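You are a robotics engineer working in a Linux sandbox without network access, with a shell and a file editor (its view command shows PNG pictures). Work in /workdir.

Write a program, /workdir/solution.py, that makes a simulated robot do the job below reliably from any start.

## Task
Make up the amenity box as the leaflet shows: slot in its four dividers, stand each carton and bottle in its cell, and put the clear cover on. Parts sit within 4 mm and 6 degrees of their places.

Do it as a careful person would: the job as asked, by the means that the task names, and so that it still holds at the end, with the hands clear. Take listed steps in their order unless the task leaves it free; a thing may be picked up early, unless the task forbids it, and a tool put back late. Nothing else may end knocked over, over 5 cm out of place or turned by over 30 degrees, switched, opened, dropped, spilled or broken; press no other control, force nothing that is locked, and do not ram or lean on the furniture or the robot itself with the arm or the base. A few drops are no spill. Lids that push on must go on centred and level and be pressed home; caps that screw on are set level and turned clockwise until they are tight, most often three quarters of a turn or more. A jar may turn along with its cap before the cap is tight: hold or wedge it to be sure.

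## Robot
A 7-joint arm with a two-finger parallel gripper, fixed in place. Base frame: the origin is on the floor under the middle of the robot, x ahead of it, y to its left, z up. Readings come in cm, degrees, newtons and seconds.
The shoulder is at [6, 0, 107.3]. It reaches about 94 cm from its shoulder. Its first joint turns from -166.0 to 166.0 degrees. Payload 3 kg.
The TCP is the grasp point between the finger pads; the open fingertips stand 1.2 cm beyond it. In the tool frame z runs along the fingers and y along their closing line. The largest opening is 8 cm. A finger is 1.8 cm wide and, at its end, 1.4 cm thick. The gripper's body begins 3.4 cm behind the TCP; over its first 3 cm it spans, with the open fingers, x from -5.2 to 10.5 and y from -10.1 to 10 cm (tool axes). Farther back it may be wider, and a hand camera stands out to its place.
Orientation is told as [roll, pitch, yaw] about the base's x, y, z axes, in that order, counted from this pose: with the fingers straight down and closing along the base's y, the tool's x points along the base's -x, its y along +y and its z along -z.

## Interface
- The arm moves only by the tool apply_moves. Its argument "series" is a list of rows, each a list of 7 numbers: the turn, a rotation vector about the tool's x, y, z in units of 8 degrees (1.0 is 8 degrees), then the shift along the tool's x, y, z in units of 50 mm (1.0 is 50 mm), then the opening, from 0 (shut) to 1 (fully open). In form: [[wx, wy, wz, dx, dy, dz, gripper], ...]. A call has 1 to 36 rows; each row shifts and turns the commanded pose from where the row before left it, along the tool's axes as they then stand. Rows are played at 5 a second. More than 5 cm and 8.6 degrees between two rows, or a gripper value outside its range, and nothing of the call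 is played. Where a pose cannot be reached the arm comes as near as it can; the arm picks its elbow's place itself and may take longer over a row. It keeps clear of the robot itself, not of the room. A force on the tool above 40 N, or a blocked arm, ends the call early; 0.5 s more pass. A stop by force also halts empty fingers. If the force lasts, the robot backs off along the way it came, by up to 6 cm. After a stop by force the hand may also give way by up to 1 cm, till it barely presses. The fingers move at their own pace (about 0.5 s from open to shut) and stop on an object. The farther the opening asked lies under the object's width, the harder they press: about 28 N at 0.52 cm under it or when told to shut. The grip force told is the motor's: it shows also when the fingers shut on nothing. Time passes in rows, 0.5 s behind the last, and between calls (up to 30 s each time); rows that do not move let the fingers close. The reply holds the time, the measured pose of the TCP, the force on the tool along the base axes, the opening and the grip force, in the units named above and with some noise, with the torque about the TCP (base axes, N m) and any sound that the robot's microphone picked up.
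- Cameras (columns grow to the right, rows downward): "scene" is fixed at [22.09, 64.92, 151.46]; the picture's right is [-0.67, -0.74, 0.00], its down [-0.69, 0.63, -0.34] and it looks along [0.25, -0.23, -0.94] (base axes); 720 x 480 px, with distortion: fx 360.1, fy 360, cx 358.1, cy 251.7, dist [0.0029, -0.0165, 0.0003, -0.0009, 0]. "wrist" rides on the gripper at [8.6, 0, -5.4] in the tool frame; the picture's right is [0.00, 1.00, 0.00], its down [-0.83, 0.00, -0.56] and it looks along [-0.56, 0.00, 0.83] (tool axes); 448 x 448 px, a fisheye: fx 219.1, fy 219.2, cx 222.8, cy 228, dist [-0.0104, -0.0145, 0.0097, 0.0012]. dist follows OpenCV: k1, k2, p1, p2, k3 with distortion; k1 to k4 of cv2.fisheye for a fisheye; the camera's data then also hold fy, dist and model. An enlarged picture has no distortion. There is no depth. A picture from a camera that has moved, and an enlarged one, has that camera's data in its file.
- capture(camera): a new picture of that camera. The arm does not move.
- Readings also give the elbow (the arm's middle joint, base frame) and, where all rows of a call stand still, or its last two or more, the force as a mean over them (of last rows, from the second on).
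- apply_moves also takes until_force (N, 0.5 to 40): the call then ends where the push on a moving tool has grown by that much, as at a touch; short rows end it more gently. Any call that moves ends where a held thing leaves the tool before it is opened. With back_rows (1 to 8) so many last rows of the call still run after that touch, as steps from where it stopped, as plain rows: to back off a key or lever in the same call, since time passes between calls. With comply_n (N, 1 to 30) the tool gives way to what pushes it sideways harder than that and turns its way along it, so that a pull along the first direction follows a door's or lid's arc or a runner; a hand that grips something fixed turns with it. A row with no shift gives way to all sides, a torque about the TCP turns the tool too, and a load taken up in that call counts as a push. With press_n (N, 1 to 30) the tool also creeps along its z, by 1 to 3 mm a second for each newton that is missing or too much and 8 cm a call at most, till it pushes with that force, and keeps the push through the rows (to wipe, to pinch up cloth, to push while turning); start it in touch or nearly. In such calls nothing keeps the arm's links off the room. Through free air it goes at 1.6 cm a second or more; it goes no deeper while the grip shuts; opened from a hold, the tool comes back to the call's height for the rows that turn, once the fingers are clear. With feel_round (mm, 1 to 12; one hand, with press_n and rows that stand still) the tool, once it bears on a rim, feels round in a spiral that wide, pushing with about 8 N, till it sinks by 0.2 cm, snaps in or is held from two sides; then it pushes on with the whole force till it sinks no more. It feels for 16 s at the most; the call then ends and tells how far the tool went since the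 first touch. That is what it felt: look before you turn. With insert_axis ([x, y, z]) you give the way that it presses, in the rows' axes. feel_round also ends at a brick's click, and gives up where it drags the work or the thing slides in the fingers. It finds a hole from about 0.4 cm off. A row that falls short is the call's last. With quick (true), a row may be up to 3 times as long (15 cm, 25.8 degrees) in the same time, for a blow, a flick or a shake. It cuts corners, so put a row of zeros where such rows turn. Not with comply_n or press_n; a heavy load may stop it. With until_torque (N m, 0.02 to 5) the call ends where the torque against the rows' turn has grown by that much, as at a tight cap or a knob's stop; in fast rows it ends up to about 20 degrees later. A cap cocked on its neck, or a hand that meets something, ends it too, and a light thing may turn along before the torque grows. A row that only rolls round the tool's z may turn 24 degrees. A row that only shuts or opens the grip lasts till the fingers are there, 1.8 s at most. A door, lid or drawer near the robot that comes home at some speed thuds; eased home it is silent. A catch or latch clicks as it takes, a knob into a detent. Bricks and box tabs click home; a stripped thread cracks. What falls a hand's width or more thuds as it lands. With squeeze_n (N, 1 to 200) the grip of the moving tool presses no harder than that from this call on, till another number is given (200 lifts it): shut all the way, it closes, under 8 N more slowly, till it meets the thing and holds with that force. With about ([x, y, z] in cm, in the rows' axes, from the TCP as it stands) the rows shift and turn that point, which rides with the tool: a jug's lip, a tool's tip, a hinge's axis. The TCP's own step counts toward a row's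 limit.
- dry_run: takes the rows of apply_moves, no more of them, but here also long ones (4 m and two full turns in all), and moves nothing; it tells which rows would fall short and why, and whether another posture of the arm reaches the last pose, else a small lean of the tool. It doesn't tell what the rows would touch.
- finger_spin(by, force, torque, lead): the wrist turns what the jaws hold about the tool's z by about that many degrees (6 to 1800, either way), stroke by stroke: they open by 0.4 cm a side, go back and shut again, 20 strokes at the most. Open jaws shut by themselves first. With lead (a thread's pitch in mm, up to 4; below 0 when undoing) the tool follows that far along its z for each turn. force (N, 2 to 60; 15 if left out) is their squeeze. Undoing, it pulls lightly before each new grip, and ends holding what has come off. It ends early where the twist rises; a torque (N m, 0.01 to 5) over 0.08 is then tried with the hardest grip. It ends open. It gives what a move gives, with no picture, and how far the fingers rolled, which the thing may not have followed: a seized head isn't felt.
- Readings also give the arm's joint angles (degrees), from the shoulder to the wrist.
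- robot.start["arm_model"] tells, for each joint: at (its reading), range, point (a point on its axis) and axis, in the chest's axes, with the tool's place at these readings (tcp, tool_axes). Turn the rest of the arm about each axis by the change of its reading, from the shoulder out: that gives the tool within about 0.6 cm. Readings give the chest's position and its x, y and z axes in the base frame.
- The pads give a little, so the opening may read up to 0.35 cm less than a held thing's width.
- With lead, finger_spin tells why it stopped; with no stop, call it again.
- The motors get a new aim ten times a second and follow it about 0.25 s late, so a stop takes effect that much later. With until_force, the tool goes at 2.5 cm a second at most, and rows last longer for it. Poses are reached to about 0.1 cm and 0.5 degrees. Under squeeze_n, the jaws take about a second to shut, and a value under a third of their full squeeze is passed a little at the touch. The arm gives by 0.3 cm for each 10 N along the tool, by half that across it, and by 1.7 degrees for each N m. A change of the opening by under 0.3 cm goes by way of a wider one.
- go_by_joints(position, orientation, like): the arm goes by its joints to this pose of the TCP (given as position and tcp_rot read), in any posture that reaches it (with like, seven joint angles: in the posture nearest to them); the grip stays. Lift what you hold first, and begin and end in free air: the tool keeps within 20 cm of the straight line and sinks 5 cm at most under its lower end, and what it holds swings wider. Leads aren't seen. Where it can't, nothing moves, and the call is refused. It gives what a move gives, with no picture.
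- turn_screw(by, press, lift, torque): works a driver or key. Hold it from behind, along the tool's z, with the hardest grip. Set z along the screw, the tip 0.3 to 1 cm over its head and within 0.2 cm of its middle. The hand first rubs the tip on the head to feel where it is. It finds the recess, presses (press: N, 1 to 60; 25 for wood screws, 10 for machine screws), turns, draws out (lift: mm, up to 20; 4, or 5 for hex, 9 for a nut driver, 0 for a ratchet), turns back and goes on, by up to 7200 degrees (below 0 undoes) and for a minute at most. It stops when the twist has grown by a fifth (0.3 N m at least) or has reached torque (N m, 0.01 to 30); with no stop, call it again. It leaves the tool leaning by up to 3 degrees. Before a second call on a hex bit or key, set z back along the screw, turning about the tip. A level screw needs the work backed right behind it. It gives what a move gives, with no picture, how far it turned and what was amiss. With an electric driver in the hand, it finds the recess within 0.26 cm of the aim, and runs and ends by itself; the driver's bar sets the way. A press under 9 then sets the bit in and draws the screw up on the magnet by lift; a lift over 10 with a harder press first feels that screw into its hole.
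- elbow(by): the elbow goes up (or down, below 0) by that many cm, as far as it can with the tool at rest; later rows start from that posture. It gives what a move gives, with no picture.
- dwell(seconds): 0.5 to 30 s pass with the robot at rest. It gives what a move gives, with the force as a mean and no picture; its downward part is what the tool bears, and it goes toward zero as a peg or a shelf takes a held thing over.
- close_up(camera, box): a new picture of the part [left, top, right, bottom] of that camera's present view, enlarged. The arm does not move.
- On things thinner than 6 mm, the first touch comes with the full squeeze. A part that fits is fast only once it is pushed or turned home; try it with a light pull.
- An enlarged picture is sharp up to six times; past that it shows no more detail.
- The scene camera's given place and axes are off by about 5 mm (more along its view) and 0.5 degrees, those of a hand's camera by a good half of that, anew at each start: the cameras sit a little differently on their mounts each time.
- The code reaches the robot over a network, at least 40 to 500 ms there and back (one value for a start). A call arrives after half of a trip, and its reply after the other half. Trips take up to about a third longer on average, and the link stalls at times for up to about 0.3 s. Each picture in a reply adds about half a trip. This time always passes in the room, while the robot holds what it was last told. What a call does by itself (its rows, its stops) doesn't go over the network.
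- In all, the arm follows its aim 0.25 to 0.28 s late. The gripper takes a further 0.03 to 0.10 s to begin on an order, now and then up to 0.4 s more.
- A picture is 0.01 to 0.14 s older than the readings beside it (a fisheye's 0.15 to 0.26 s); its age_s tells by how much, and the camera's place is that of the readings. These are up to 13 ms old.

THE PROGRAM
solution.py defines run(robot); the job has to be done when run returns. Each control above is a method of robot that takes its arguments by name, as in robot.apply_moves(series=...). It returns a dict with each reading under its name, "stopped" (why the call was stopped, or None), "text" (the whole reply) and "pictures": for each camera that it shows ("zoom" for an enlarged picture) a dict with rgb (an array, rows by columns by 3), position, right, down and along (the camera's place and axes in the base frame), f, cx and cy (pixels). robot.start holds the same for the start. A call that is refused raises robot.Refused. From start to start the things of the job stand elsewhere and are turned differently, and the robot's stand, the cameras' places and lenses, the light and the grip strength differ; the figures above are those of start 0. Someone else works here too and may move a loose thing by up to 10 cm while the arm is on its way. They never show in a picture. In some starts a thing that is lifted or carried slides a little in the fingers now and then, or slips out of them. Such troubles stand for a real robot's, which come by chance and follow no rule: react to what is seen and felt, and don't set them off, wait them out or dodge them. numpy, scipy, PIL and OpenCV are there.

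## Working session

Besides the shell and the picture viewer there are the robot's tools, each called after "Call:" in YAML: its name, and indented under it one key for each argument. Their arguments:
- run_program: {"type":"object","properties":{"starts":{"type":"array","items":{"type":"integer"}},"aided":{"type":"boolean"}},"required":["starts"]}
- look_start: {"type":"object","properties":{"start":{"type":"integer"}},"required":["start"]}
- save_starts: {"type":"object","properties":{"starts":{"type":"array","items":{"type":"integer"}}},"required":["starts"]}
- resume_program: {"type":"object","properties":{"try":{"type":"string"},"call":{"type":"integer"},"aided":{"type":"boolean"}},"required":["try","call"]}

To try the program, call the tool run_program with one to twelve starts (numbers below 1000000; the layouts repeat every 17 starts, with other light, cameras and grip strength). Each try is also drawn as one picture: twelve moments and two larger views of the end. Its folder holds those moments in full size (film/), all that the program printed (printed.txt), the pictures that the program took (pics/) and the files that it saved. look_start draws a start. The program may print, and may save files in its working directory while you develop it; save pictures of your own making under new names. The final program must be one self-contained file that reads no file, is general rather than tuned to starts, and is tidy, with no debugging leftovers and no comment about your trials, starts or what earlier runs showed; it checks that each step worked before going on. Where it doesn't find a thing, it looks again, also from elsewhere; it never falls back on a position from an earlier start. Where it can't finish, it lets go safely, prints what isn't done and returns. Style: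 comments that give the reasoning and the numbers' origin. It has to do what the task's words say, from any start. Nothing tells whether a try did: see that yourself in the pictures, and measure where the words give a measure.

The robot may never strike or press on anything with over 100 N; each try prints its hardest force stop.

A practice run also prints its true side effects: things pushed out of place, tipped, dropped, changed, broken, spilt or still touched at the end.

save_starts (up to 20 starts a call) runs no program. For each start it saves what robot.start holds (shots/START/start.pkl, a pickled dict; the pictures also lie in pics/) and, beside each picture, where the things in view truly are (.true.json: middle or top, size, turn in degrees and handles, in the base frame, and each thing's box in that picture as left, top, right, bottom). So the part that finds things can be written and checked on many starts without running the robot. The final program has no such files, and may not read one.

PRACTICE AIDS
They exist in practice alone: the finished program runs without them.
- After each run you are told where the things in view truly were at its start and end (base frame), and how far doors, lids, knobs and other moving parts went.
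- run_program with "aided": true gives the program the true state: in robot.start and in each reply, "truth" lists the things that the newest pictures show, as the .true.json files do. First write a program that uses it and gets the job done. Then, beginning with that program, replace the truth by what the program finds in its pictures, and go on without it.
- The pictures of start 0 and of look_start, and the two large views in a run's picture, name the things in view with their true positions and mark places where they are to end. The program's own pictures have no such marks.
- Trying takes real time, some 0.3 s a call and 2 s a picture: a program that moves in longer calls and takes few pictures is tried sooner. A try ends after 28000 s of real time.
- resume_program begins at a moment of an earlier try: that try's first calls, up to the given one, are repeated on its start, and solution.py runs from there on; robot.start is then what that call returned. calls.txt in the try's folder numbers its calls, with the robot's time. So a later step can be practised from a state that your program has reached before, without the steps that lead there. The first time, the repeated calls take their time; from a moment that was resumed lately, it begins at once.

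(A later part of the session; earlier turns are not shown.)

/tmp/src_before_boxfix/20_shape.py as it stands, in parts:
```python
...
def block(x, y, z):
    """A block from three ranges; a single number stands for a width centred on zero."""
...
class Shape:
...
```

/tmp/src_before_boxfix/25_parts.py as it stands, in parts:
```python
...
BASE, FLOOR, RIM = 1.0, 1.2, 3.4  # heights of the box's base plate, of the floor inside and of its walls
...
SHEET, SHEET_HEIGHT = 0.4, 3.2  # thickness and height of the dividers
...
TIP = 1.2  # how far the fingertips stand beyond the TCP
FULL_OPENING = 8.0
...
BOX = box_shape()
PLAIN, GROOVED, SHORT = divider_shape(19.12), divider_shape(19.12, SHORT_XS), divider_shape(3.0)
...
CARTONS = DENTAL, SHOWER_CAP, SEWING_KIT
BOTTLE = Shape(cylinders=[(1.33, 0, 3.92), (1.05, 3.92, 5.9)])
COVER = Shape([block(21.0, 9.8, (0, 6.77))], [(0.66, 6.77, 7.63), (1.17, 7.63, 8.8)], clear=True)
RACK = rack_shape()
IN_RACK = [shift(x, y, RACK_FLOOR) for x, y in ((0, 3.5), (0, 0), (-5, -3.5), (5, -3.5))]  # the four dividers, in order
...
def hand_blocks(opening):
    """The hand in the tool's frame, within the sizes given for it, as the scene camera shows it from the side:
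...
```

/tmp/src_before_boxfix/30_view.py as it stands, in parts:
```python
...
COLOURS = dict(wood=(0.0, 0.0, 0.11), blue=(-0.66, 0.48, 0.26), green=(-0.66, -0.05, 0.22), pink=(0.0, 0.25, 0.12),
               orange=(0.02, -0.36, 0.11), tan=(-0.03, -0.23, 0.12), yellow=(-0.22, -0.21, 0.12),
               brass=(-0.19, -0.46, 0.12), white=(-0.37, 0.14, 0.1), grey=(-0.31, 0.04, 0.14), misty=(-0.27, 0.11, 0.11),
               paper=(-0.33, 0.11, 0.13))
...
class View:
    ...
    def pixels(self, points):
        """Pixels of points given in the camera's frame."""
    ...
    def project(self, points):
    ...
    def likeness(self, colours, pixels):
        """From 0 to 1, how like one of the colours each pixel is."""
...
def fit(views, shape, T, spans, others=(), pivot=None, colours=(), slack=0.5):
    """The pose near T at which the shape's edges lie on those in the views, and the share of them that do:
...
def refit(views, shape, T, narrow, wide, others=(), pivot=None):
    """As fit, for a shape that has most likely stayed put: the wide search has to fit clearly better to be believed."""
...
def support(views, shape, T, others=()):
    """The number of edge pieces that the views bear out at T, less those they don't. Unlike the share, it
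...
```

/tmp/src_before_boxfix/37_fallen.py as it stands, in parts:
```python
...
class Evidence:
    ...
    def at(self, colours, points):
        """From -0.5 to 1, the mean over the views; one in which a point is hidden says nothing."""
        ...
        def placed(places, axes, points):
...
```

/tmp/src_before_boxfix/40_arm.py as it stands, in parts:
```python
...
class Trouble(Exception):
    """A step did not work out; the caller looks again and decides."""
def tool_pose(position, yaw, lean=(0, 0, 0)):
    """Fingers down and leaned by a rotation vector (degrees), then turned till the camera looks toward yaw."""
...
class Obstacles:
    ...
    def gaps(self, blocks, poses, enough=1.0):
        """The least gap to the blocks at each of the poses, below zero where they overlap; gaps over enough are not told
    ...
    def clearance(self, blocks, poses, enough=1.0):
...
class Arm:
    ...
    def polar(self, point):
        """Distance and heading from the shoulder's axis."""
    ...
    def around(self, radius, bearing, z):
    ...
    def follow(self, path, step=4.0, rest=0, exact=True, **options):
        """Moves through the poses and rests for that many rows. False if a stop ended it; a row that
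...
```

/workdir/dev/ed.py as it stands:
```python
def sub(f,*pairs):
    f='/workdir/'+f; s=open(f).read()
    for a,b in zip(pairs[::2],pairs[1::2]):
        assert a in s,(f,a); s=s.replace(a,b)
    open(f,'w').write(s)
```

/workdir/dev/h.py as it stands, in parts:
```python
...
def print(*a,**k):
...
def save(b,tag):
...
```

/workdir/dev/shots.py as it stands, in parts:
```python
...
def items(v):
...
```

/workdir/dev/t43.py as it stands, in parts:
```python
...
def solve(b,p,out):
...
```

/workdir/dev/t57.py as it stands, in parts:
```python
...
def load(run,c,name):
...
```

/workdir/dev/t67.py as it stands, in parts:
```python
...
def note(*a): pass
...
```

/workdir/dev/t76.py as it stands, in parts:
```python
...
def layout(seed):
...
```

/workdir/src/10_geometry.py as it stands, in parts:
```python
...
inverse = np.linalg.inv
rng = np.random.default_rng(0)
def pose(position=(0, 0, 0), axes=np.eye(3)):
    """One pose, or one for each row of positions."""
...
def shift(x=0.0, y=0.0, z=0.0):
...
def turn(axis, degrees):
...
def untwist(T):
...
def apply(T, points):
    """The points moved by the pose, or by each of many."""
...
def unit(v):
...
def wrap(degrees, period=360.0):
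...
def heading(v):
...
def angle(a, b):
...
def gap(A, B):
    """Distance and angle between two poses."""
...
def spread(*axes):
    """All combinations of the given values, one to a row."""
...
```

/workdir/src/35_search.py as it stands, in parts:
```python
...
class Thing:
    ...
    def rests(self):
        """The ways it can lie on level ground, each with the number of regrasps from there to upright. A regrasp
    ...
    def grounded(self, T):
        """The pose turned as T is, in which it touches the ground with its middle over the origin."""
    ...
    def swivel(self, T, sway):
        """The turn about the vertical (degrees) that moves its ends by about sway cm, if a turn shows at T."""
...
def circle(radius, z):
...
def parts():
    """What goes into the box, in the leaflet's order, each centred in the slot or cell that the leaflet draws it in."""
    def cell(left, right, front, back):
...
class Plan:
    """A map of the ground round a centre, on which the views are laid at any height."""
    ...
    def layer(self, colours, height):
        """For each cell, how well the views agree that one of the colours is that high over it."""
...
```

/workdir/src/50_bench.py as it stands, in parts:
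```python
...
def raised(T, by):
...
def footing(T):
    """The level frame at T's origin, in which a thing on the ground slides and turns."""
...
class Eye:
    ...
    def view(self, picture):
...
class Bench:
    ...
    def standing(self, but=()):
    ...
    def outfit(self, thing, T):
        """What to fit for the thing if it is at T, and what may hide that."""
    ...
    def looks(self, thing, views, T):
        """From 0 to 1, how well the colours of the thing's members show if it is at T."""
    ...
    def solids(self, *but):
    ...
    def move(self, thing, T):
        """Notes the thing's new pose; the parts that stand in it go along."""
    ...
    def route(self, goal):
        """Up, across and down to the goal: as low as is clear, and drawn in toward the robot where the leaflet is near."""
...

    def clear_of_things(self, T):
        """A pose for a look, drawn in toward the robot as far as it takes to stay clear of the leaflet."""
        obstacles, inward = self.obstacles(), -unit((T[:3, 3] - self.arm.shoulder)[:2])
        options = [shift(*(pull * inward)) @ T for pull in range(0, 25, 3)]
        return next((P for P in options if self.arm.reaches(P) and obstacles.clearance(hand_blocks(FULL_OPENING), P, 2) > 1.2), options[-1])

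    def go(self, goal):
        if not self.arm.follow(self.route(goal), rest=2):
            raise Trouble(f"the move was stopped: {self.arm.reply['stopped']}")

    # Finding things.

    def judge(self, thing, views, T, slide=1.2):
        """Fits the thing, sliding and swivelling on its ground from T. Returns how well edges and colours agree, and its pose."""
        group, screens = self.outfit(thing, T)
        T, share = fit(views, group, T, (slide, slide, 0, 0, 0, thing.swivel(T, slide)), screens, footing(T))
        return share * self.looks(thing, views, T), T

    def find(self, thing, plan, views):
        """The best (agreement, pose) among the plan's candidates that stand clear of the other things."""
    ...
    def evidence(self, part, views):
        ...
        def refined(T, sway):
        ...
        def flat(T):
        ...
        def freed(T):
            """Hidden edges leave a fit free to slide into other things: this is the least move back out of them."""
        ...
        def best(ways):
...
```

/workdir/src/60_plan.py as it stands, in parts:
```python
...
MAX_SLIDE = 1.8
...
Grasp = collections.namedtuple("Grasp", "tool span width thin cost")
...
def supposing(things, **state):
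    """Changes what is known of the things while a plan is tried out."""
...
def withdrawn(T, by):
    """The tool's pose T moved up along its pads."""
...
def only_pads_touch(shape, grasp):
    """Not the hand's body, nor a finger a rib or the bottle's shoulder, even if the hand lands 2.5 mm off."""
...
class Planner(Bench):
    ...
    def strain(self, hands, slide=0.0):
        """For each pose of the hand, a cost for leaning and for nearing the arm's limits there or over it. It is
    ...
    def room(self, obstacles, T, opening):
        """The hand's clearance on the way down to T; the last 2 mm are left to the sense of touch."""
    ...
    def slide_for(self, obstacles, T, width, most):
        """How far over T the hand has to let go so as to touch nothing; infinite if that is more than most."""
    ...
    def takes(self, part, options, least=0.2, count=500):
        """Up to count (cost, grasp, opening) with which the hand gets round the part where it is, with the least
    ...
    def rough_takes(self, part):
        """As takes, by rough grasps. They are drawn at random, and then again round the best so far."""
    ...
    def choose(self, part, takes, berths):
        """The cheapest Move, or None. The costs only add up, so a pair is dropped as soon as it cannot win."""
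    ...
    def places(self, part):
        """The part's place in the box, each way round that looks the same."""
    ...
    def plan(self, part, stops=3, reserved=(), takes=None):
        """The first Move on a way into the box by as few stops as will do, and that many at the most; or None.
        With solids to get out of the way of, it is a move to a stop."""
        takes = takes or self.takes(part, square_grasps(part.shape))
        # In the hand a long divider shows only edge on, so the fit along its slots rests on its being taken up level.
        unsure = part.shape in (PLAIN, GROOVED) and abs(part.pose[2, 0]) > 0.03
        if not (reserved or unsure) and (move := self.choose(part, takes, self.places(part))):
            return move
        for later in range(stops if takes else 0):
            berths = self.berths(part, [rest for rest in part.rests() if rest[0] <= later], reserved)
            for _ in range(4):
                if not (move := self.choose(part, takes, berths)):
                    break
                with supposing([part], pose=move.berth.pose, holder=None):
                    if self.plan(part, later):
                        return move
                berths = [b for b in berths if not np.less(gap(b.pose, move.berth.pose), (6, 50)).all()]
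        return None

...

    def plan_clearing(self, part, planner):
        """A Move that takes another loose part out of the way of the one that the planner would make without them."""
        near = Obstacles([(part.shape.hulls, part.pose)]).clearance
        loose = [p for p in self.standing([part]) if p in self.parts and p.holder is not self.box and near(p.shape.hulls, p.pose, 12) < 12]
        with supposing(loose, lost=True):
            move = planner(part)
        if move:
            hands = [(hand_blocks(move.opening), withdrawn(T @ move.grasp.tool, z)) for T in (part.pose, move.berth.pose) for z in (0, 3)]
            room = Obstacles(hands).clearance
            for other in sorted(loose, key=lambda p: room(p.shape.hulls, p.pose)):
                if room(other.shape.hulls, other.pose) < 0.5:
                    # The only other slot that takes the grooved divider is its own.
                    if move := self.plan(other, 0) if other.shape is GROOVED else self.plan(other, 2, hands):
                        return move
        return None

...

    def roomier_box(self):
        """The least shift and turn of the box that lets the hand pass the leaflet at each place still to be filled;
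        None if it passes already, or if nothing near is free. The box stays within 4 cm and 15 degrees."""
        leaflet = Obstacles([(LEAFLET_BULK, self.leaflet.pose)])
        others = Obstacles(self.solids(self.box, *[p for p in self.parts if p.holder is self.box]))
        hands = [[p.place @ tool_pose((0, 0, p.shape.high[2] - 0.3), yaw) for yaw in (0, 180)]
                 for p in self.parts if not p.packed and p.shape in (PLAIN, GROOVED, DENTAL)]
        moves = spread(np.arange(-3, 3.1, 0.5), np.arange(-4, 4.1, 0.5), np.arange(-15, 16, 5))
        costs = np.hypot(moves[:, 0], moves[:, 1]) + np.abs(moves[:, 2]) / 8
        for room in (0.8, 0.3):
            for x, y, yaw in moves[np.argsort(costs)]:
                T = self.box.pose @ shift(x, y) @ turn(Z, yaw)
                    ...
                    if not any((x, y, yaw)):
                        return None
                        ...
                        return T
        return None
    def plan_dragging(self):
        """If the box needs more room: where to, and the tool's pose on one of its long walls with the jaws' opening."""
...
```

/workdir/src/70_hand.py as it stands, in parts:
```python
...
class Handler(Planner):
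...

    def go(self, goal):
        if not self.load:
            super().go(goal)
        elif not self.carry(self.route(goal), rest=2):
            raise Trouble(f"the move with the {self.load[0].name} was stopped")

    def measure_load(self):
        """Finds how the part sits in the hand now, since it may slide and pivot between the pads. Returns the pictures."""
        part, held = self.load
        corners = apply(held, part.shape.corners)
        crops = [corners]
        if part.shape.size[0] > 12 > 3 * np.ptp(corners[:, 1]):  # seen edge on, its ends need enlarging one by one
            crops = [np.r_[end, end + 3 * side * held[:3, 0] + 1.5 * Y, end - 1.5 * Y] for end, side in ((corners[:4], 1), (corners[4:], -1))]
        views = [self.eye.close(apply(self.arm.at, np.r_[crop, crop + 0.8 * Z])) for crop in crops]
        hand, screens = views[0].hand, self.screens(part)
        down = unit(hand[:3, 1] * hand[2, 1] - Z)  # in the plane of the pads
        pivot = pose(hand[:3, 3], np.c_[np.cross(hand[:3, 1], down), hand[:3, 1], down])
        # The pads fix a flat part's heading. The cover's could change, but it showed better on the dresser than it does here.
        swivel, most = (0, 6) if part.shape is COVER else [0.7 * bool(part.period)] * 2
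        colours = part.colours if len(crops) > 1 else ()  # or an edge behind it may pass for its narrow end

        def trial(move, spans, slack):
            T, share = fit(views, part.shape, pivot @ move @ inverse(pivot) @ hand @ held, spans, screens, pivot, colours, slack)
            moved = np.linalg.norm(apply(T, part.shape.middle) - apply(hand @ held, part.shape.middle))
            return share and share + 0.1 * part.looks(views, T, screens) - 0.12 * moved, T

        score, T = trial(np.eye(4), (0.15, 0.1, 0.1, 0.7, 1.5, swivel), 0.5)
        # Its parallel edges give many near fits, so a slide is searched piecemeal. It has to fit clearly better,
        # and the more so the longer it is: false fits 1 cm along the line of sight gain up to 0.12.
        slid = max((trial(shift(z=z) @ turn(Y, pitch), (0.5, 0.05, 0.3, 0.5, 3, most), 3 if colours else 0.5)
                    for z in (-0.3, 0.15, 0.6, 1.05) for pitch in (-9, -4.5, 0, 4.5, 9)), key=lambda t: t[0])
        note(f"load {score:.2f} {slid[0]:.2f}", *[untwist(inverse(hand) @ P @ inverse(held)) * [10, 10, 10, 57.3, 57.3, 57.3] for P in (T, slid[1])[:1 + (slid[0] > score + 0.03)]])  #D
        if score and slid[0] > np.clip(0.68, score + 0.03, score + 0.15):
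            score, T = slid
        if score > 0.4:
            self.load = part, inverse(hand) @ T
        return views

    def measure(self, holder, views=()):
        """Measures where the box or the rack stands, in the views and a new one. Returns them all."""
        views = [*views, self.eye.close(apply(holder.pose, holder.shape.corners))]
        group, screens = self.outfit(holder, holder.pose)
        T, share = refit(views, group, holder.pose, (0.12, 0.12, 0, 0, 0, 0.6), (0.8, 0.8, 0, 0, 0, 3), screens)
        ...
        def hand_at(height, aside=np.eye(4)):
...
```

```bash
cd /workdir; rm -rf /tmp/src_before_wrap; cp -r src /tmp/src_before_wrap; cat > /tmp/wrap.txt <<'E'
@10:59
    offset = T[:3, 3] if T.ndim == 2 else T[:, None, :3, 3]
    return np.asarray(points, float) @ np.swapaxes(T[..., :3, :3], -1, -2) + offset
@20:20
        round_hulls = [block(a * r, b * r, (z0, z1))
                       for r, z0, z1 in cylinders for a, b in ((2, 1), (1, 2), (1.6, 1.6))]
@25:43
    stripe = block(length, 0.18 * width, (height, height))
    return Shape([block(length, width, (0, height))], stripes=[stripe], pitch=0.7)
@25:60
FULL_RACK = Shape([*RACK.blocks, *[b + T[:3, 3] for divider, T in zip((PLAIN, GROOVED, SHORT, SHORT), IN_RACK)
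                                   for b in divider.blocks]], floor=0)
@25:71-72
    blocks = [block(5.4, 20.2, (-10.0, -3.4)), block((-5.3, 0), 4.4, (-8.7, -4.7)),
              block((7.0, 10.5), 4.6, (-6.4, -5.0)), block((0, 11.4), 4.6, (-10.5, -6.4)),
              block(11.0, 11.0, (-30.0, -10.0))]
@25:75
        blocks += [block(1.8, (pad, pad + s * 1.4), (-0.6, TIP)),
                   block(2.1, (pad + s * 0.3, pad + s * 2.6), (-3.4, -0.6))]
@30:10-11
               brass=(-0.19, -0.46, 0.12), white=(-0.37, 0.14, 0.1), grey=(-0.31, 0.04, 0.14),
               misty=(-0.27, 0.11, 0.11), paper=(-0.33, 0.11, 0.13))
@30:82
        off = np.min([((tint - COLOURS[c][:2]) ** 2).sum(-1) / COLOURS[c][2] ** 2 for c in colours], 0)
        return 1 / (1 + off ** 2)
@30:92
                    corners = spread((low[0], high[0]), ends, (max(low[2], -5), high[2]))
                    outline = self.project(apply(self.hand, corners))
@35:83
    apron = np.r_[spread(np.linspace(-20, 20, 9), [-0.8], [0]), spread((-21.8, 21.8), (0.3, 1.5), [0])]
    apron = apply(inverse(lean), apron)
@35:85
    tray = np.r_[spread(np.linspace(-11, 11, 7), (-5.2, 0, 5.2), [BASE]),
                 spread((-9.8, 0, 9.8), (-4.2, 4.2), [RIM - 0.2])]
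@35:99
        body = np.r_[circle(1, 0.5), circle(1, 3)]
        return Thing(name, BOTTLE, ("white", "yellow"), spots, body, period=0, place=cell(left, right, *row))
@35:156
        bodies = groups[:1] + groups[len(thing.marks):]
        first = np.max([self.layer(colours, points[:, 2].min()) for colours, points, _ in bodies], 0)
@37:22
                    depth[nearer] = entry[nearer]
                    explained[nearer] = view.likeness(colours, pixels[nearer]) if colours else 1
@37:32
                weight = like * (1 - explained) - 0.5 * (1 - like)
                self.cache[colours, i] = ndimage.gaussian_filter(weight.reshape(cells), 1).ravel()
@37:51-52
            marks = [self.at(colours, placed(places, axes, points).reshape(-1, 3)) for colours, points in thing.marks]
            return np.mean([mark.reshape(len(places), -1).mean(1) for mark in marks], 0)
@37:59-60
        tilts = Rotation.from_rotvec(rng.normal(0, 0.4, (count, 3)) * rng.random((count, 1)))
        yaws = Rotation.from_rotvec(rng.uniform(0, 2 * np.pi, (count, 1)) * Z)
        axes = (tilts * yaws).as_matrix() @ rests[rng.integers(len(rests), size=count)]
@40:47-48
        """The least gap to the blocks at each of the poses, below zero where they overlap and capped at enough.
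        It is the widest separation along the 15 axes that can part two blocks, so it never overstates."""
@40:56
            apart = (np.abs(ways @ (middles[i] - self.middles[j])[..., None])
                     - np.abs(ways @ axes[i]) @ halves[i][..., None]
@40:83
        """The readings stray up to 1 mm from the pose that a picture tells, which the parts are measured from."""
@50:76
        cartons = [(p, P) for p, P in self.contents(thing, np.eye(4)) if p.packed and p.shape in CARTONS]
        return [(thing, np.eye(4)), *cartons]
@50:86-87
        members, screens = [(t, T @ P) for t, P in self.members(thing)], self.outfit(thing, T)[1]
        return np.mean([t.looks(views, P, screens + [(u.shape, Q) for u, Q in members if u is not t])
                        for t, P in members])
@50:128
        """Up, across and down to the goal: as low as is clear, and drawn in where the leaflet is near."""
@50:147
        clear = (P for P in options if obstacles.clearance(hand_blocks(FULL_OPENING), P, 2) > 1.2)
        return next(filter(self.arm.reaches, clear), options[-1])
@50:156
        """How well edges and colours agree with the thing, once it has slid and swivelled to fit, and its pose then."""
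@50:167-170
            if thing.place is None and thing.pose is not None:  # the box and the rack are not turned end for end
                yaws = [180 * (gap(T, thing.pose)[1] > 90)]
            else:
                yaws = range(0, thing.period or 1, 5 if thing.shape is COVER else 180)
            middle = pose(apply(T, thing.shape.middle))
            turned = [middle @ turn(Z, yaw) @ inverse(middle) @ T for yaw in yaws]
@50:201
                plan = Plan([wide], self.arm.around(72, bearing, self.ground), 45)
                agreement, T = self.find(self.box, plan, [close, wide])
@50:224-225
        stops = (-85, 4, 16, 0), (0, 8, 13, -25), (0, 3, 16, 0), (85, 4, 16, 0), (180, 6, 16, 20)
        for spin, back, height, pitch in stops:
            self.go_to_look(arm.around(radius - back, bearing, self.ground + height), bearing + spin, pitch * Y)
@50:249
        """Finds everything. The parts lie within 40 degrees of the box, and each shows from two or three stops."""
@50:292-293
            level = part.grounded(turn(unit(np.cross(up, Z)), angle(up, Z)) @ T)
            T = shift(*apply(T, shape.core)[:2], self.ground) @ level
            spans = (0.5, 0.5, 0, 0, 0, part.swivel(T, 0.5))
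            return fit(views, shape, T, spans, screens, footing(T @ shift(*shape.core)))[0]
@50:302-304
            # Most falls end flat on the dresser; with half the freedoms, such a pose may fit a little worse and win.
            options = [option for way in ways for option in ((1, way), (1.15, flat(way)))]
            return max(((bonus * support(views, shape, T, screens), T) for bonus, T in options), key=lambda o: o[0])
@50:306
        candidates = self.evidence(part, views).candidates(part, centre, radius)
        guesses = [refined(T, 0.55) for _, T in itertools.islice(candidates, 12)]
@50:311
        least = max(0.25, 0.6 * max(agreements))
        _, T = best(T for (T, _), agreement in zip(guesses, agreements) if agreement >= least)
@50:317
        self.move(part, freed(T if part.period else T @ turn(Z, heading(T[2]))))  # a round part with its x axis up
@50:319
            if np.abs(apply(place, shape.corners) - apply(T, shape.corners)).max() < 0.4:  # it fell into its place
@50:333
            self.go_to_look(centre - back * turn(Z, bearing + spin)[:3, 0] + height * Z, bearing + spin)
@60:46
        if shape is BOTTLE:  # from the side, with the pads over its axis: across its body or its cap, or end to end
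@60:57
            end = max(length / 2 - (0.6 if shape is SHORT else 1.2), 0)  # the pads stay on it, or nearly
@60:66
    hand = hand_blocks(grasp.span + 0.4) + block(0.5, 0, 0.5)
    return Obstacles([(shape.hulls, np.eye(4))]).clearance(hand, grasp.tool, 0.1) > 0
@60:99
    yaws = heading(footing(part.pose)[:3, 0]) + 90 * rng.integers(4, size=count)
    yaws += rng.uniform(-45, 45, count) * rng.integers(2, size=count)
@60:112
    pad = spread(np.linspace(-0.7, 0.7, 6), [0], np.linspace(-0.5, TIP - 0.2, 7))
    starts = places[:, None] + pad @ axes.transpose(0, 2, 1)
@60:123-124
    spans, width = leave - enter + 0.2, 2 * half.min()
    return [Grasp(pose(places[i] + shape.core, axes[i]), spans[i], width, width < 1, costs[i])
            for i in np.flatnonzero((hit.sum(1) > 3) & (askew < 60) & (spans < FULL_OPENING - 1.3))]
@60:167-169
            if grasp.span > grasp.width:  # a rough grasp has yet to show that the jaws close on nothing else
                jaws = block(1.8, grasp.span, (-0.6, TIP))[None]
                if not (only_pads_touch(part.shape, grasp) and loose.clearance(jaws, hands[i]) > 0.1):
                    continue
@60:186
                tools = np.array([grasp.tool for _, grasp, _ in takes[:30]])
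                tools = tools[rng.integers(len(tools), size=len(noise))]
@60:195
            clear = [some[obstacles.gaps(hand_blocks(0)[:-4], raised(some, 0.2), 0.2) > 0.1]
                     for some in np.array_split(hands, 100) if len(some)]
@60:210
                slide = MAX_SLIDE if berths[i].holder is self.box else most
                cost = costs[i] + 1.5 * self.slide_for(obstacles, hands[i], grasp.span, slide)
@60:221
        or on the dresser, well within reach and with room round it. reserved: more solids to stay clear of."""
@60:225
        berths = []
        if self.box.lost:  # it has been moved by up to 10 cm
            reserved = [*reserved, (BOX.hulls[:1] + block(20, 20, (0, 6)), self.box.pose)]
@60:236
            bulks = [(b if len(b) < 3 else np.array([[b.min((0, 1)), b.max((0, 1))]]), T)
                     for b, T in self.solids(part, holder)]
@60:240-241
            way, radius = np.linalg.norm(spots[:, :3, 3] - part.pose[:3, 3], axis=1), self.arm.polar(spots[:, :3, 3])[0]
            costs = (3 + 4 * bool(holder) + way / 10 + np.maximum(0, radius - 75) / 2
                     + 3 * np.maximum(0, 2.5 - room) + rank * (7 - room / 3))
@60:244
            poses = np.concatenate([spots[drawn] @ turn(Z, yaw) @ rest for yaw in (0, 180)])
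            costs = np.tile(costs[drawn], 2)
@60:275
        rest = part.pose[2, 2] < 0.9, part.grounded(part.pose)
        return self.choose(part, self.rough_takes(part), self.berths(part, [rest]))
@60:280
        loose = [p for p in self.standing([part])
                 if p in self.parts and p.holder is not self.box and near(p.shape.hulls, p.pose, 12) < 12]
@60:284
            hands = [(hand_blocks(move.opening), withdrawn(T @ move.grasp.tool, z))
                     for T in (part.pose, move.berth.pose) for z in (0, 3)]
@60:312-314
                stays = not any((x, y, yaw))
                least = 0.3 if stays else 0.3 + room / 2
                if all(max(leaflet.clearance(hand_blocks(3), T @ H) for H in pair) > least for pair in hands):
                    if stays:
                        return None
@60:324-325
        contents = [p for p in self.parts if p.holder is self.box]
        obstacles = self.obstacles(self.box, *contents)
        inside = Obstacles([(p.shape.hulls, p.pose) for p in contents] + [(BOX.hulls[:2], self.box.pose)])
@60:330-331
                hands = self.box.pose @ tool, goal @ tool
                if (all(self.strain(T) < np.inf and self.room(obstacles, T, opening) > 0.3 for T in hands)
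                        and self.room(inside, hands[0], opening) > 0.2):
@70:12
    """The axis of a block that lies along the jaws' closing line, as far as their opening tells; None if askew."""
@70:23
        """Looks closely from where the hand is, and notes the thing's pose, or that it is no longer there."""
@70:28
        # In a clip it can slide along and lean over, and little else.
        spans = (slide, 0.15, 0, 6, 0, swivel / 2) if thing.holder else (slide, slide, 0, 0, 0, swivel)
@70:33
        # A side seen this steeply mirrors its surroundings, so colours count for little, but for the faint-edged cover.
@70:66
        if not (squared or max(0.15, grasp.span - 0.6) < arm.opening < grasp.span + 0.25):  # the pads give up to 0.35
@70:117
        """Finds how the part sits in the hand now, as it may slide and pivot between the pads. Returns the pictures."""
@70:122
            crops = [np.r_[end, end + 3 * side * held[:3, 0] + 1.5 * Y, end - 1.5 * Y]
                     for end, side in ((corners[:4], 1), (corners[4:], -1))]
@70:127
        # The pads fix a flat part's heading. The cover's could change, but it shows better on the dresser than here.
@70:132
            guess = pivot @ move @ inverse(pivot) @ hand @ held
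            T, share = fit(views, part.shape, guess, spans, screens, pivot, colours, slack)
@70:169-171
        tops = [apply(t.pose, t.shape.corners)[:, 2].max() - seat
                for t in (holder, *self.parts) if holder in (t, t.holder)]
        walls, over = tops[0], max(tops)
        if holder is self.rack or part.shape in (PLAIN, GROOVED):
            entry = walls
        else:
            entry = over if part.shape is COVER else SHEET_HEIGHT
@70:180
            most = MAX_SLIDE + 0.3 if holder is self.box else 0.5
            slide = self.slide_for(self.obstacles(), hand_at(0), self.grasp.span, most)
@70:190
            aim = raised(holder.pose @ place, inside)
            miss = apply(arm.at @ self.load[1], part.shape.corners) - apply(aim, part.shape.corners)
@70:227
            self.go_to_look(self.arm.around(radius - 3, bearing, self.ground + 15), bearing + spin)
@70:232
        narrow, wide = (0.2, 0.2, 0.05, roll, 0.5, swivel), (0.3, 0.3, 0.7, roll, pitch, swivel)
        T, share = refit(views, part.shape, part.pose, narrow, wide, screens)
@80:45
        """Plans anew for the part in the hand: toward the box if it is wanted and can go, else to any berth."""
E
python3 - <<'E'
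import re,glob,collections
ed=collections.defaultdict(list)
for m in re.finditer(r'^@(\d+):(\d+)(?:-(\d+))?\n((?:[^@].*\n)+)',open('/tmp/wrap.txt').read(),re.M):
    ed[m[1]].append((int(m[2]),int(m[3] or m[2]),m[4]))
for k,es in ed.items():
    f=glob.glob(f'/workdir/src/{k}_*.py')[0]; L=open(f).read().splitlines(True)
    for a,z,t in sorted(es,reverse=True): L[a-1:z]=[t]
    open(f,'w').write(''.join(L))
E
cd dev; cat > /tmp/p.py <<'E'
from ed import sub
s=open('/workdir/src/50_bench.py').read()
a=s.index('    def clear_of_things'); z=s.index('    # Finding things.')
sub('src/50_bench.py',s[a:z],'''    def go(self, goal):
        if not self.arm.follow(self.route(goal), rest=2):
            raise Trouble(f"the move was stopped: {self.arm.reply['stopped']}")

    def go_to_look(self, position, yaw, lean=(0, 0, 0)):
        """Goes there, but drawn in toward the robot as far as it takes to stay clear of the leaflet."""
        obstacles, inward = self.obstacles(), -unit((position - self.arm.shoulder) * [1, 1, 0])
        options = [tool_pose(position + pull * inward, yaw, lean) for pull in range(0, 25, 3)]
        clear = (T for T in options if obstacles.clearance(hand_blocks(FULL_OPENING), T, 2) > 1.2)
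        self.go(next(filter(self.arm.reaches, clear), options[-1]))

''')
sub('src/70_hand.py','def trial(','def fitted(','= trial(','= fitted(','max((trial(','max((fitted(')
E
PYTHONPATH=. python3 /tmp/p.py; FINAL=1 ./build.sh; cd ../src; awk 'length>120 && !/#D$/ {print FILENAME":"FNR":"$0}' *.py; grep -n clear_of *.py; diff -r /tmp/src_before_wrap . | grep '^<' | awk 'length<=122' | cut -c1-140
```

```text
<               block((0, 11.4), 4.6, (-10.5, -6.4)), block(11.0, 11.0, (-30.0, -10.0))]
<                paper=(-0.33, 0.11, 0.13))
<                             for colours, points in thing.marks], 0)
<         axes = (Rotation.from_rotvec(rng.normal(0, 0.4, (count, 3)) * rng.random((count, 1))).as_matrix()
<         apart. It is the widest separation along the 15 axes that can part two blocks, so it never overstates."""
<         members, screens = self.members(thing), self.outfit(thing, T)[1]
<     def clear_of_things(self, T):
<         """A pose for a look, drawn in toward the robot as far as it takes to stay clear of the leaflet."""
<         obstacles, inward = self.obstacles(), -unit((T[:3, 3] - self.arm.shoulder)[:2])
<         options = [shift(*(pull * inward)) @ T for pull in range(0, 25, 3)]
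< 
<                 turned = [min(T, middle @ turn(Z, 180) @ inverse(middle) @ T, key=lambda W: gap(W, thing.pose)[1])]
<             return max(options, key=lambda option: option[0])
<             for i in np.flatnonzero((hit.sum(1) > 3) & (askew < 60) & (leave - enter < FULL_OPENING - 1.5))]
<             if grasp.span > grasp.width and not (only_pads_touch(part.shape, grasp)  # and they close on no other part
<                 continue
<                      + rank * (7 - room / 3) + np.maximum(0, self.arm.polar(spots[:, :3, 3])[0] - 75) / 2)
<                     if not any((x, y, yaw)):
<         obstacles = self.obstacles(self.box, *[p for p in self.parts if p.holder is self.box])
<                         and self.room(inside, self.box.pose @ tool, opening) > 0.2):
<         def trial(move, spans, slack):
<         score, T = trial(np.eye(4), (0.15, 0.1, 0.1, 0.7, 1.5, swivel), 0.5)
<         slid = max((trial(shift(z=z) @ turn(Y, pitch), (0.5, 0.05, 0.3, 0.5, 3, most), 3 if colours else 0.5)
```

```bash
cd /workdir/dev; (OMP_NUM_THREADS=1 python3 t70.py 042_start158 > /tmp/a.txt 2>&1; OMP_NUM_THREADS=1 python3 t57.py 0/1 044_start302 044_start305 043_start202 >> /tmp/a.txt 2>&1 ) &  OMP_NUM_THREADS=1 timeout 400 python3 t76.py 0/2 0-24 > /tmp/b.txt 2>&1; wait; cat /tmp/a.txt /tmp/b.txt | cut -c1-200; cd ..; grep -c "note(\|save(" solution.py; md5sum solution.py
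```

```text
042_start158 265 near sewing kit 0.44 looks 0.67 [ 0.2  0.2 -0.1] 2.7s
042_start158 284 wide sewing kit 0.62 looks 0.84 [ 0.4 -0.5 -0.2] 3.7s
042_start158 294 near sewing kit 0.40 looks 0.63 [ 0.4  0.2 -0.1] 3.4s
042_start158 313 wide sewing kit 0.61 looks 0.83 [ 0.2 -0.5 -0.2] 4.0s
{'ok': 10}
12 210 [('left bottle', 'r90 wall9 leaf[25.  1.] box[-13.  25.] up[0. 0. 1.]', ['le NONE'])] 8s
0
d5b9973cca64106a51cb8df0d8e16082  solution.py
```

```bash
cd /workdir/dev; cat > t77.py <<'E'
from t76 import *
import faulthandler
for seed in range(14,24,2):
    faulthandler.dump_traceback_later(60,exit=True)
    t=time.time(); run,b=layout(seed); P(seed,run,flush=True)
    for p in b.parts:
        out=[]; t=time.time(); solve(b,p,out)
        if time.time()-t>3: P('  ',p.name,out,round(time.time()-t),flush=True)
E
OMP_NUM_THREADS=1 python3 t77.py 2>&1 | cut -c1-160 | head -30
```

```text
14 035_start162
   plain long divider ['DRAG [1.0, -2.0, -15.0]', 'pl x-8 o0.7'] 3
16 044_start309
   blue dental kit ['bl ROUGH x6 10/-25>10/-25 PARK 34 ', 'bl d0.9'] 6
18 044_start308
Timeout (0:01:00)!
Thread 0x00007f95b82d8780 (most recent call first):
  File "/workdir/src/60_plan.py", line 249 in berths
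  File "/workdir/src/60_plan.py", line 274 in plan
  File "/workdir/src/60_plan.py", line 279 in plan
  File "/workdir/src/60_plan.py", line 311 in next_move
  File "<string>", line 12 in solve
  File "/workdir/dev/t77.py", line 7 in <module>
```

```bash
cd /workdir/dev; cat > t77.py <<'E'
from t76 import *
run,b=layout(18); L=footing(b.leaflet.pose)
P([(q.name[:5],apply(inverse(L),q.pose[:3,3])[:2].round().tolist(),round(heading((inverse(L)@q.pose)[:3,0]))) for q in [b.box,b.rack,*b.parts[4:]]])
P(b.roomier_box())
with supposing(b.parts[4:10],lost=True): T=b.roomier_box(); P(T is not None and untwist(inverse(b.box.pose)@T)*U)
p=b.parts[0]; P(b.plan(p,0) is not None)
E
OMP_NUM_THREADS=1 timeout 100 python3 t77.py 2>&1 | cut -c1-400 | head -30
```

```text
[('box', [4.0, -9.0], -1), ('rack', [-15.0, -13.0], 89), ('blue ', [33.0, -17.0], 30), ('green', [26.0, -11.0], 44), ('showe', [37.0, -26.0], -28), ('sewin', [1.0, -21.0], -98), ('left ', [6.0, -19.0], 19), ('right', [-5.0, -22.0], -89), ('cover', [-31.0, -15.0], 90)]
None
[  5. -25.  -0.   0.  -0.  -0.]
False
```

```bash
cd /workdir/dev; cat > /tmp/p.py <<'E'
from ed import sub
s=open('/workdir/src/60_plan.py').read()
a=s.index('    def plan_clearing'); z=s.index('    def roomier_box')
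sub('src/60_plan.py',s[a:z],'''    def plan_way(self, solids, loose):
        """A Move that takes one of the loose parts out of the way of the solids, if any is in it."""
        room = Obstacles(solids).clearance
        for part in sorted(loose, key=lambda p: room(p.shape.hulls, p.pose)):
            if room(part.shape.hulls, part.pose) < 0.5:
                # The only other slot that takes the grooved divider is its own.
                if move := self.plan(part, 0) if part.shape is GROOVED else self.plan(part, 2, solids):
                    return move
        return None

    def plan_clearing(self, part, planner):
        """A Move that clears the way for the one that the planner would make if no other loose part were near."""
        near = Obstacles([(part.shape.hulls, part.pose)]).clearance
        loose = [p for p in self.standing([part])
                 if p in self.parts and p.holder is not self.box and near(p.shape.hulls, p.pose, 12) < 12]
        with supposing(loose, lost=True):
            move = planner(part)
        return move and self.plan_way([(hand_blocks(move.opening), withdrawn(T @ move.grasp.tool, z))
                                       for T in (part.pose, move.berth.pose) for z in (0, 3)], loose)

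    def plan_box_clearing(self):
        """A Move that clears the way for dragging the box, if it needs that."""
        loose = [p for p in self.standing() if p in self.parts and not p.holder]
        with supposing(loose, lost=True):
            drag = self.plan_dragging()
        if not drag:
            return None
        goal, tool, opening = drag
        hands = [(hand_blocks(opening), T @ tool) for T in (self.box.pose, goal)]
        return self.plan_way([(BOX.hulls[:1], goal), *hands], loose)

    def next_move(self, part):
        if move := self.plan_box_clearing():
            return move
        for planner in (self.plan, self.plan_fishing):
            if move := planner(part) or self.plan_clearing(part, planner):
                return move
        part.lost = True
        raise Trouble(f"there is no way to take hold of the {part.name}")

''')
E
PYTHONPATH=. python3 /tmp/p.py; cat > t77.py <<'E'
from t76 import *
import faulthandler
for seed in map(int,sys.argv[1:]):
    faulthandler.dump_traceback_later(200,exit=True)
    t=time.time(); run,b=layout(seed); P(seed,run,flush=True)
    for p in b.parts:
        out=[]; t=time.time(); solve(b,p,out)
        if len(out)>1 or 'NONE' in out[0]: P('  ',p.name,out,round(time.time()-t),flush=True)
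E
OMP_NUM_THREADS=1 python3 t77.py 18 2>&1 | cut -c1-260 | head -30
```

```text
18 044_start308
   plain long divider ['le PARK 8 ', 'DRAG [0.0, -2.5, -5.0]', 'pl'] 16
```

```bash
cd /workdir/dev; cat > /tmp/p.py <<'E'
from ed import sub
sub('src/60_plan.py','''                    if self.plan(part, later):
''','''                    if (reserved and not later) or self.plan(part, later):
''')
E
PYTHONPATH=. python3 /tmp/p.py; sed -i 's/>500 if/>1500 if/' t76.py; FINAL=1 ./build.sh; cp ../solution.py /tmp/final_v1.py; md5sum ../solution.py; (OMP_NUM_THREADS=1 nice -n 19 timeout 1700 python3 t76.py 0/1 120-400 > /tmp/a.txt 2>&1 &)
```

```text
5a1635584fbed5c30fadbbcaf821a8cb  ../solution.py
```

Call:
run_program:
  starts: [312,313,314,315,316,317,318,319,320,321,322,323]

```text
start 312: the simulator could not run this start; take another

start 313: the simulator could not run this start; take another

start 314: the simulator could not run this start; take another

start 315: the simulator could not run this start; take another

start 316: the simulator could not run this start; take another

start 317: the simulator could not run this start; take another

start 318: the simulator could not run this start; take another

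start 319: the simulator could not run this start; take another

start 320: the simulator could not run this start; take another

start 321: the simulator could not run this start; take another

start 322: the simulator could not run this start; take another

start 323: the simulator could not run this start; take another
```

```bash
cd /workdir; ls -d runs/04[5-9]* | tr '\n' ' '; ls -la runs/046* 2>/dev/null | head -20; free -m; df -h /workdir /tmp | cat; du -sh runs shots; ps aux --sort=-%mem | head -5 | cut -c1-160; cat /tmp/a.txt | cut -c1-300; python3 -c "import solution; print(solution.run)"
```

```text
runs/045_start307 runs/045_start324 runs/045_start341 runs/045_start358 runs/045_start375 runs/045_start392 runs/046_start312 runs/046_start313 runs/046_start314 runs/046_start315 runs/046_start316 runs/046_start317 runs/046_start318 runs/046_start319 runs/046_start320 runs/046_start321 runs/046_start322 runs/046_start323 runs/046_start312:
total 132
drwxr-xr-x   4 agent agent   4096 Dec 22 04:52 .
drwxr-xr-x 148 agent agent   4096 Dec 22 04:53 ..
drwxr-xr-x   2 agent agent   4096 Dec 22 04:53 .link
drwxr-xr-x   2 agent agent   4096 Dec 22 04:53 pics
-rw-r--r--   1 agent agent      0 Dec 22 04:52 printed.txt
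-rw-r--r--   1 agent agent 116156 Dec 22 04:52 solution.py

runs/046_start313:
total 132
drwxr-xr-x   4 agent agent   4096 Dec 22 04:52 .
drwxr-xr-x 148 agent agent   4096 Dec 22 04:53 ..
drwxr-xr-x   2 agent agent   4096 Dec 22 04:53 .link
drwxr-xr-x   2 agent agent   4096 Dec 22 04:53 pics
-rw-r--r--   1 agent agent      0 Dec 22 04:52 printed.txt
-rw-r--r--   1 agent agent 116156 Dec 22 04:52 solution.py

runs/046_start314:
total 132
               total        used        free      shared  buff/cache   available
Mem:            3987         516        3235          13         484        3470
Swap:              0           0           0
Filesystem      Size  Used Avail Use% Mounted on
/dev/vda        252G  6.7G   75G   9% /
/dev/vda        252G  6.7G   75G   9% /
4.9G	runs
266M	shots
USER       PID %CPU %MEM    VSZ   RSS TTY      STAT START   TIME COMMAND
root         1  0.5  0.3  70888 15340 ?        S<Ll Dec21   3:56 /process_api --firecracker-init --addr 0.0.0.0:2024 --max-ws-buffer-size 32768 --block-local-co
agent    13149  0.0  0.1   7112  4212 ?        R    04:54   0:00 ps aux --sort=-%mem
<function run at 0x7fc04ac300e0>
```

```bash
cd /workdir; for d in runs/046_start31[2-9] runs/046_start32[0-3]; do echo "$d pics: $(ls $d/pics | wc -l) printed: $(wc -c < $d/printed.txt)"; done; ls -la --time-style=full-iso runs/046_start312/pics | tail -4; pkill -f t76.py; sleep 1; pgrep -fa t76
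```

```text
runs/046_start312 pics: 30 printed: 0
runs/046_start313 pics: 30 printed: 0
runs/046_start314 pics: 40 printed: 0
runs/046_start315 pics: 40 printed: 0
runs/046_start316 pics: 40 printed: 0
runs/046_start317 pics: 30 printed: 0
runs/046_start318 pics: 40 printed: 0
runs/046_start319 pics: 8 printed: 0
runs/046_start320 pics: 6 printed: 0
runs/046_start321 pics: 12 printed: 0
runs/046_start322 pics: 30 printed: 0
runs/046_start323 pics: 10 printed: 0
-rw-r--r-- 1 agent agent    272 1970-01-01 00:00:00.000000000 +0000 022_wrist.json
-rw-r--r-- 1 agent agent 253631 1970-01-01 00:00:00.000000000 +0000 022_wrist.png
-rw-r--r-- 1 agent agent    195 1970-01-01 00:00:00.000000000 +0000 023_zoom.json
-rw-r--r-- 1 agent agent 257686 1970-01-01 00:00:00.000000000 +0000 023_zoom.png
```

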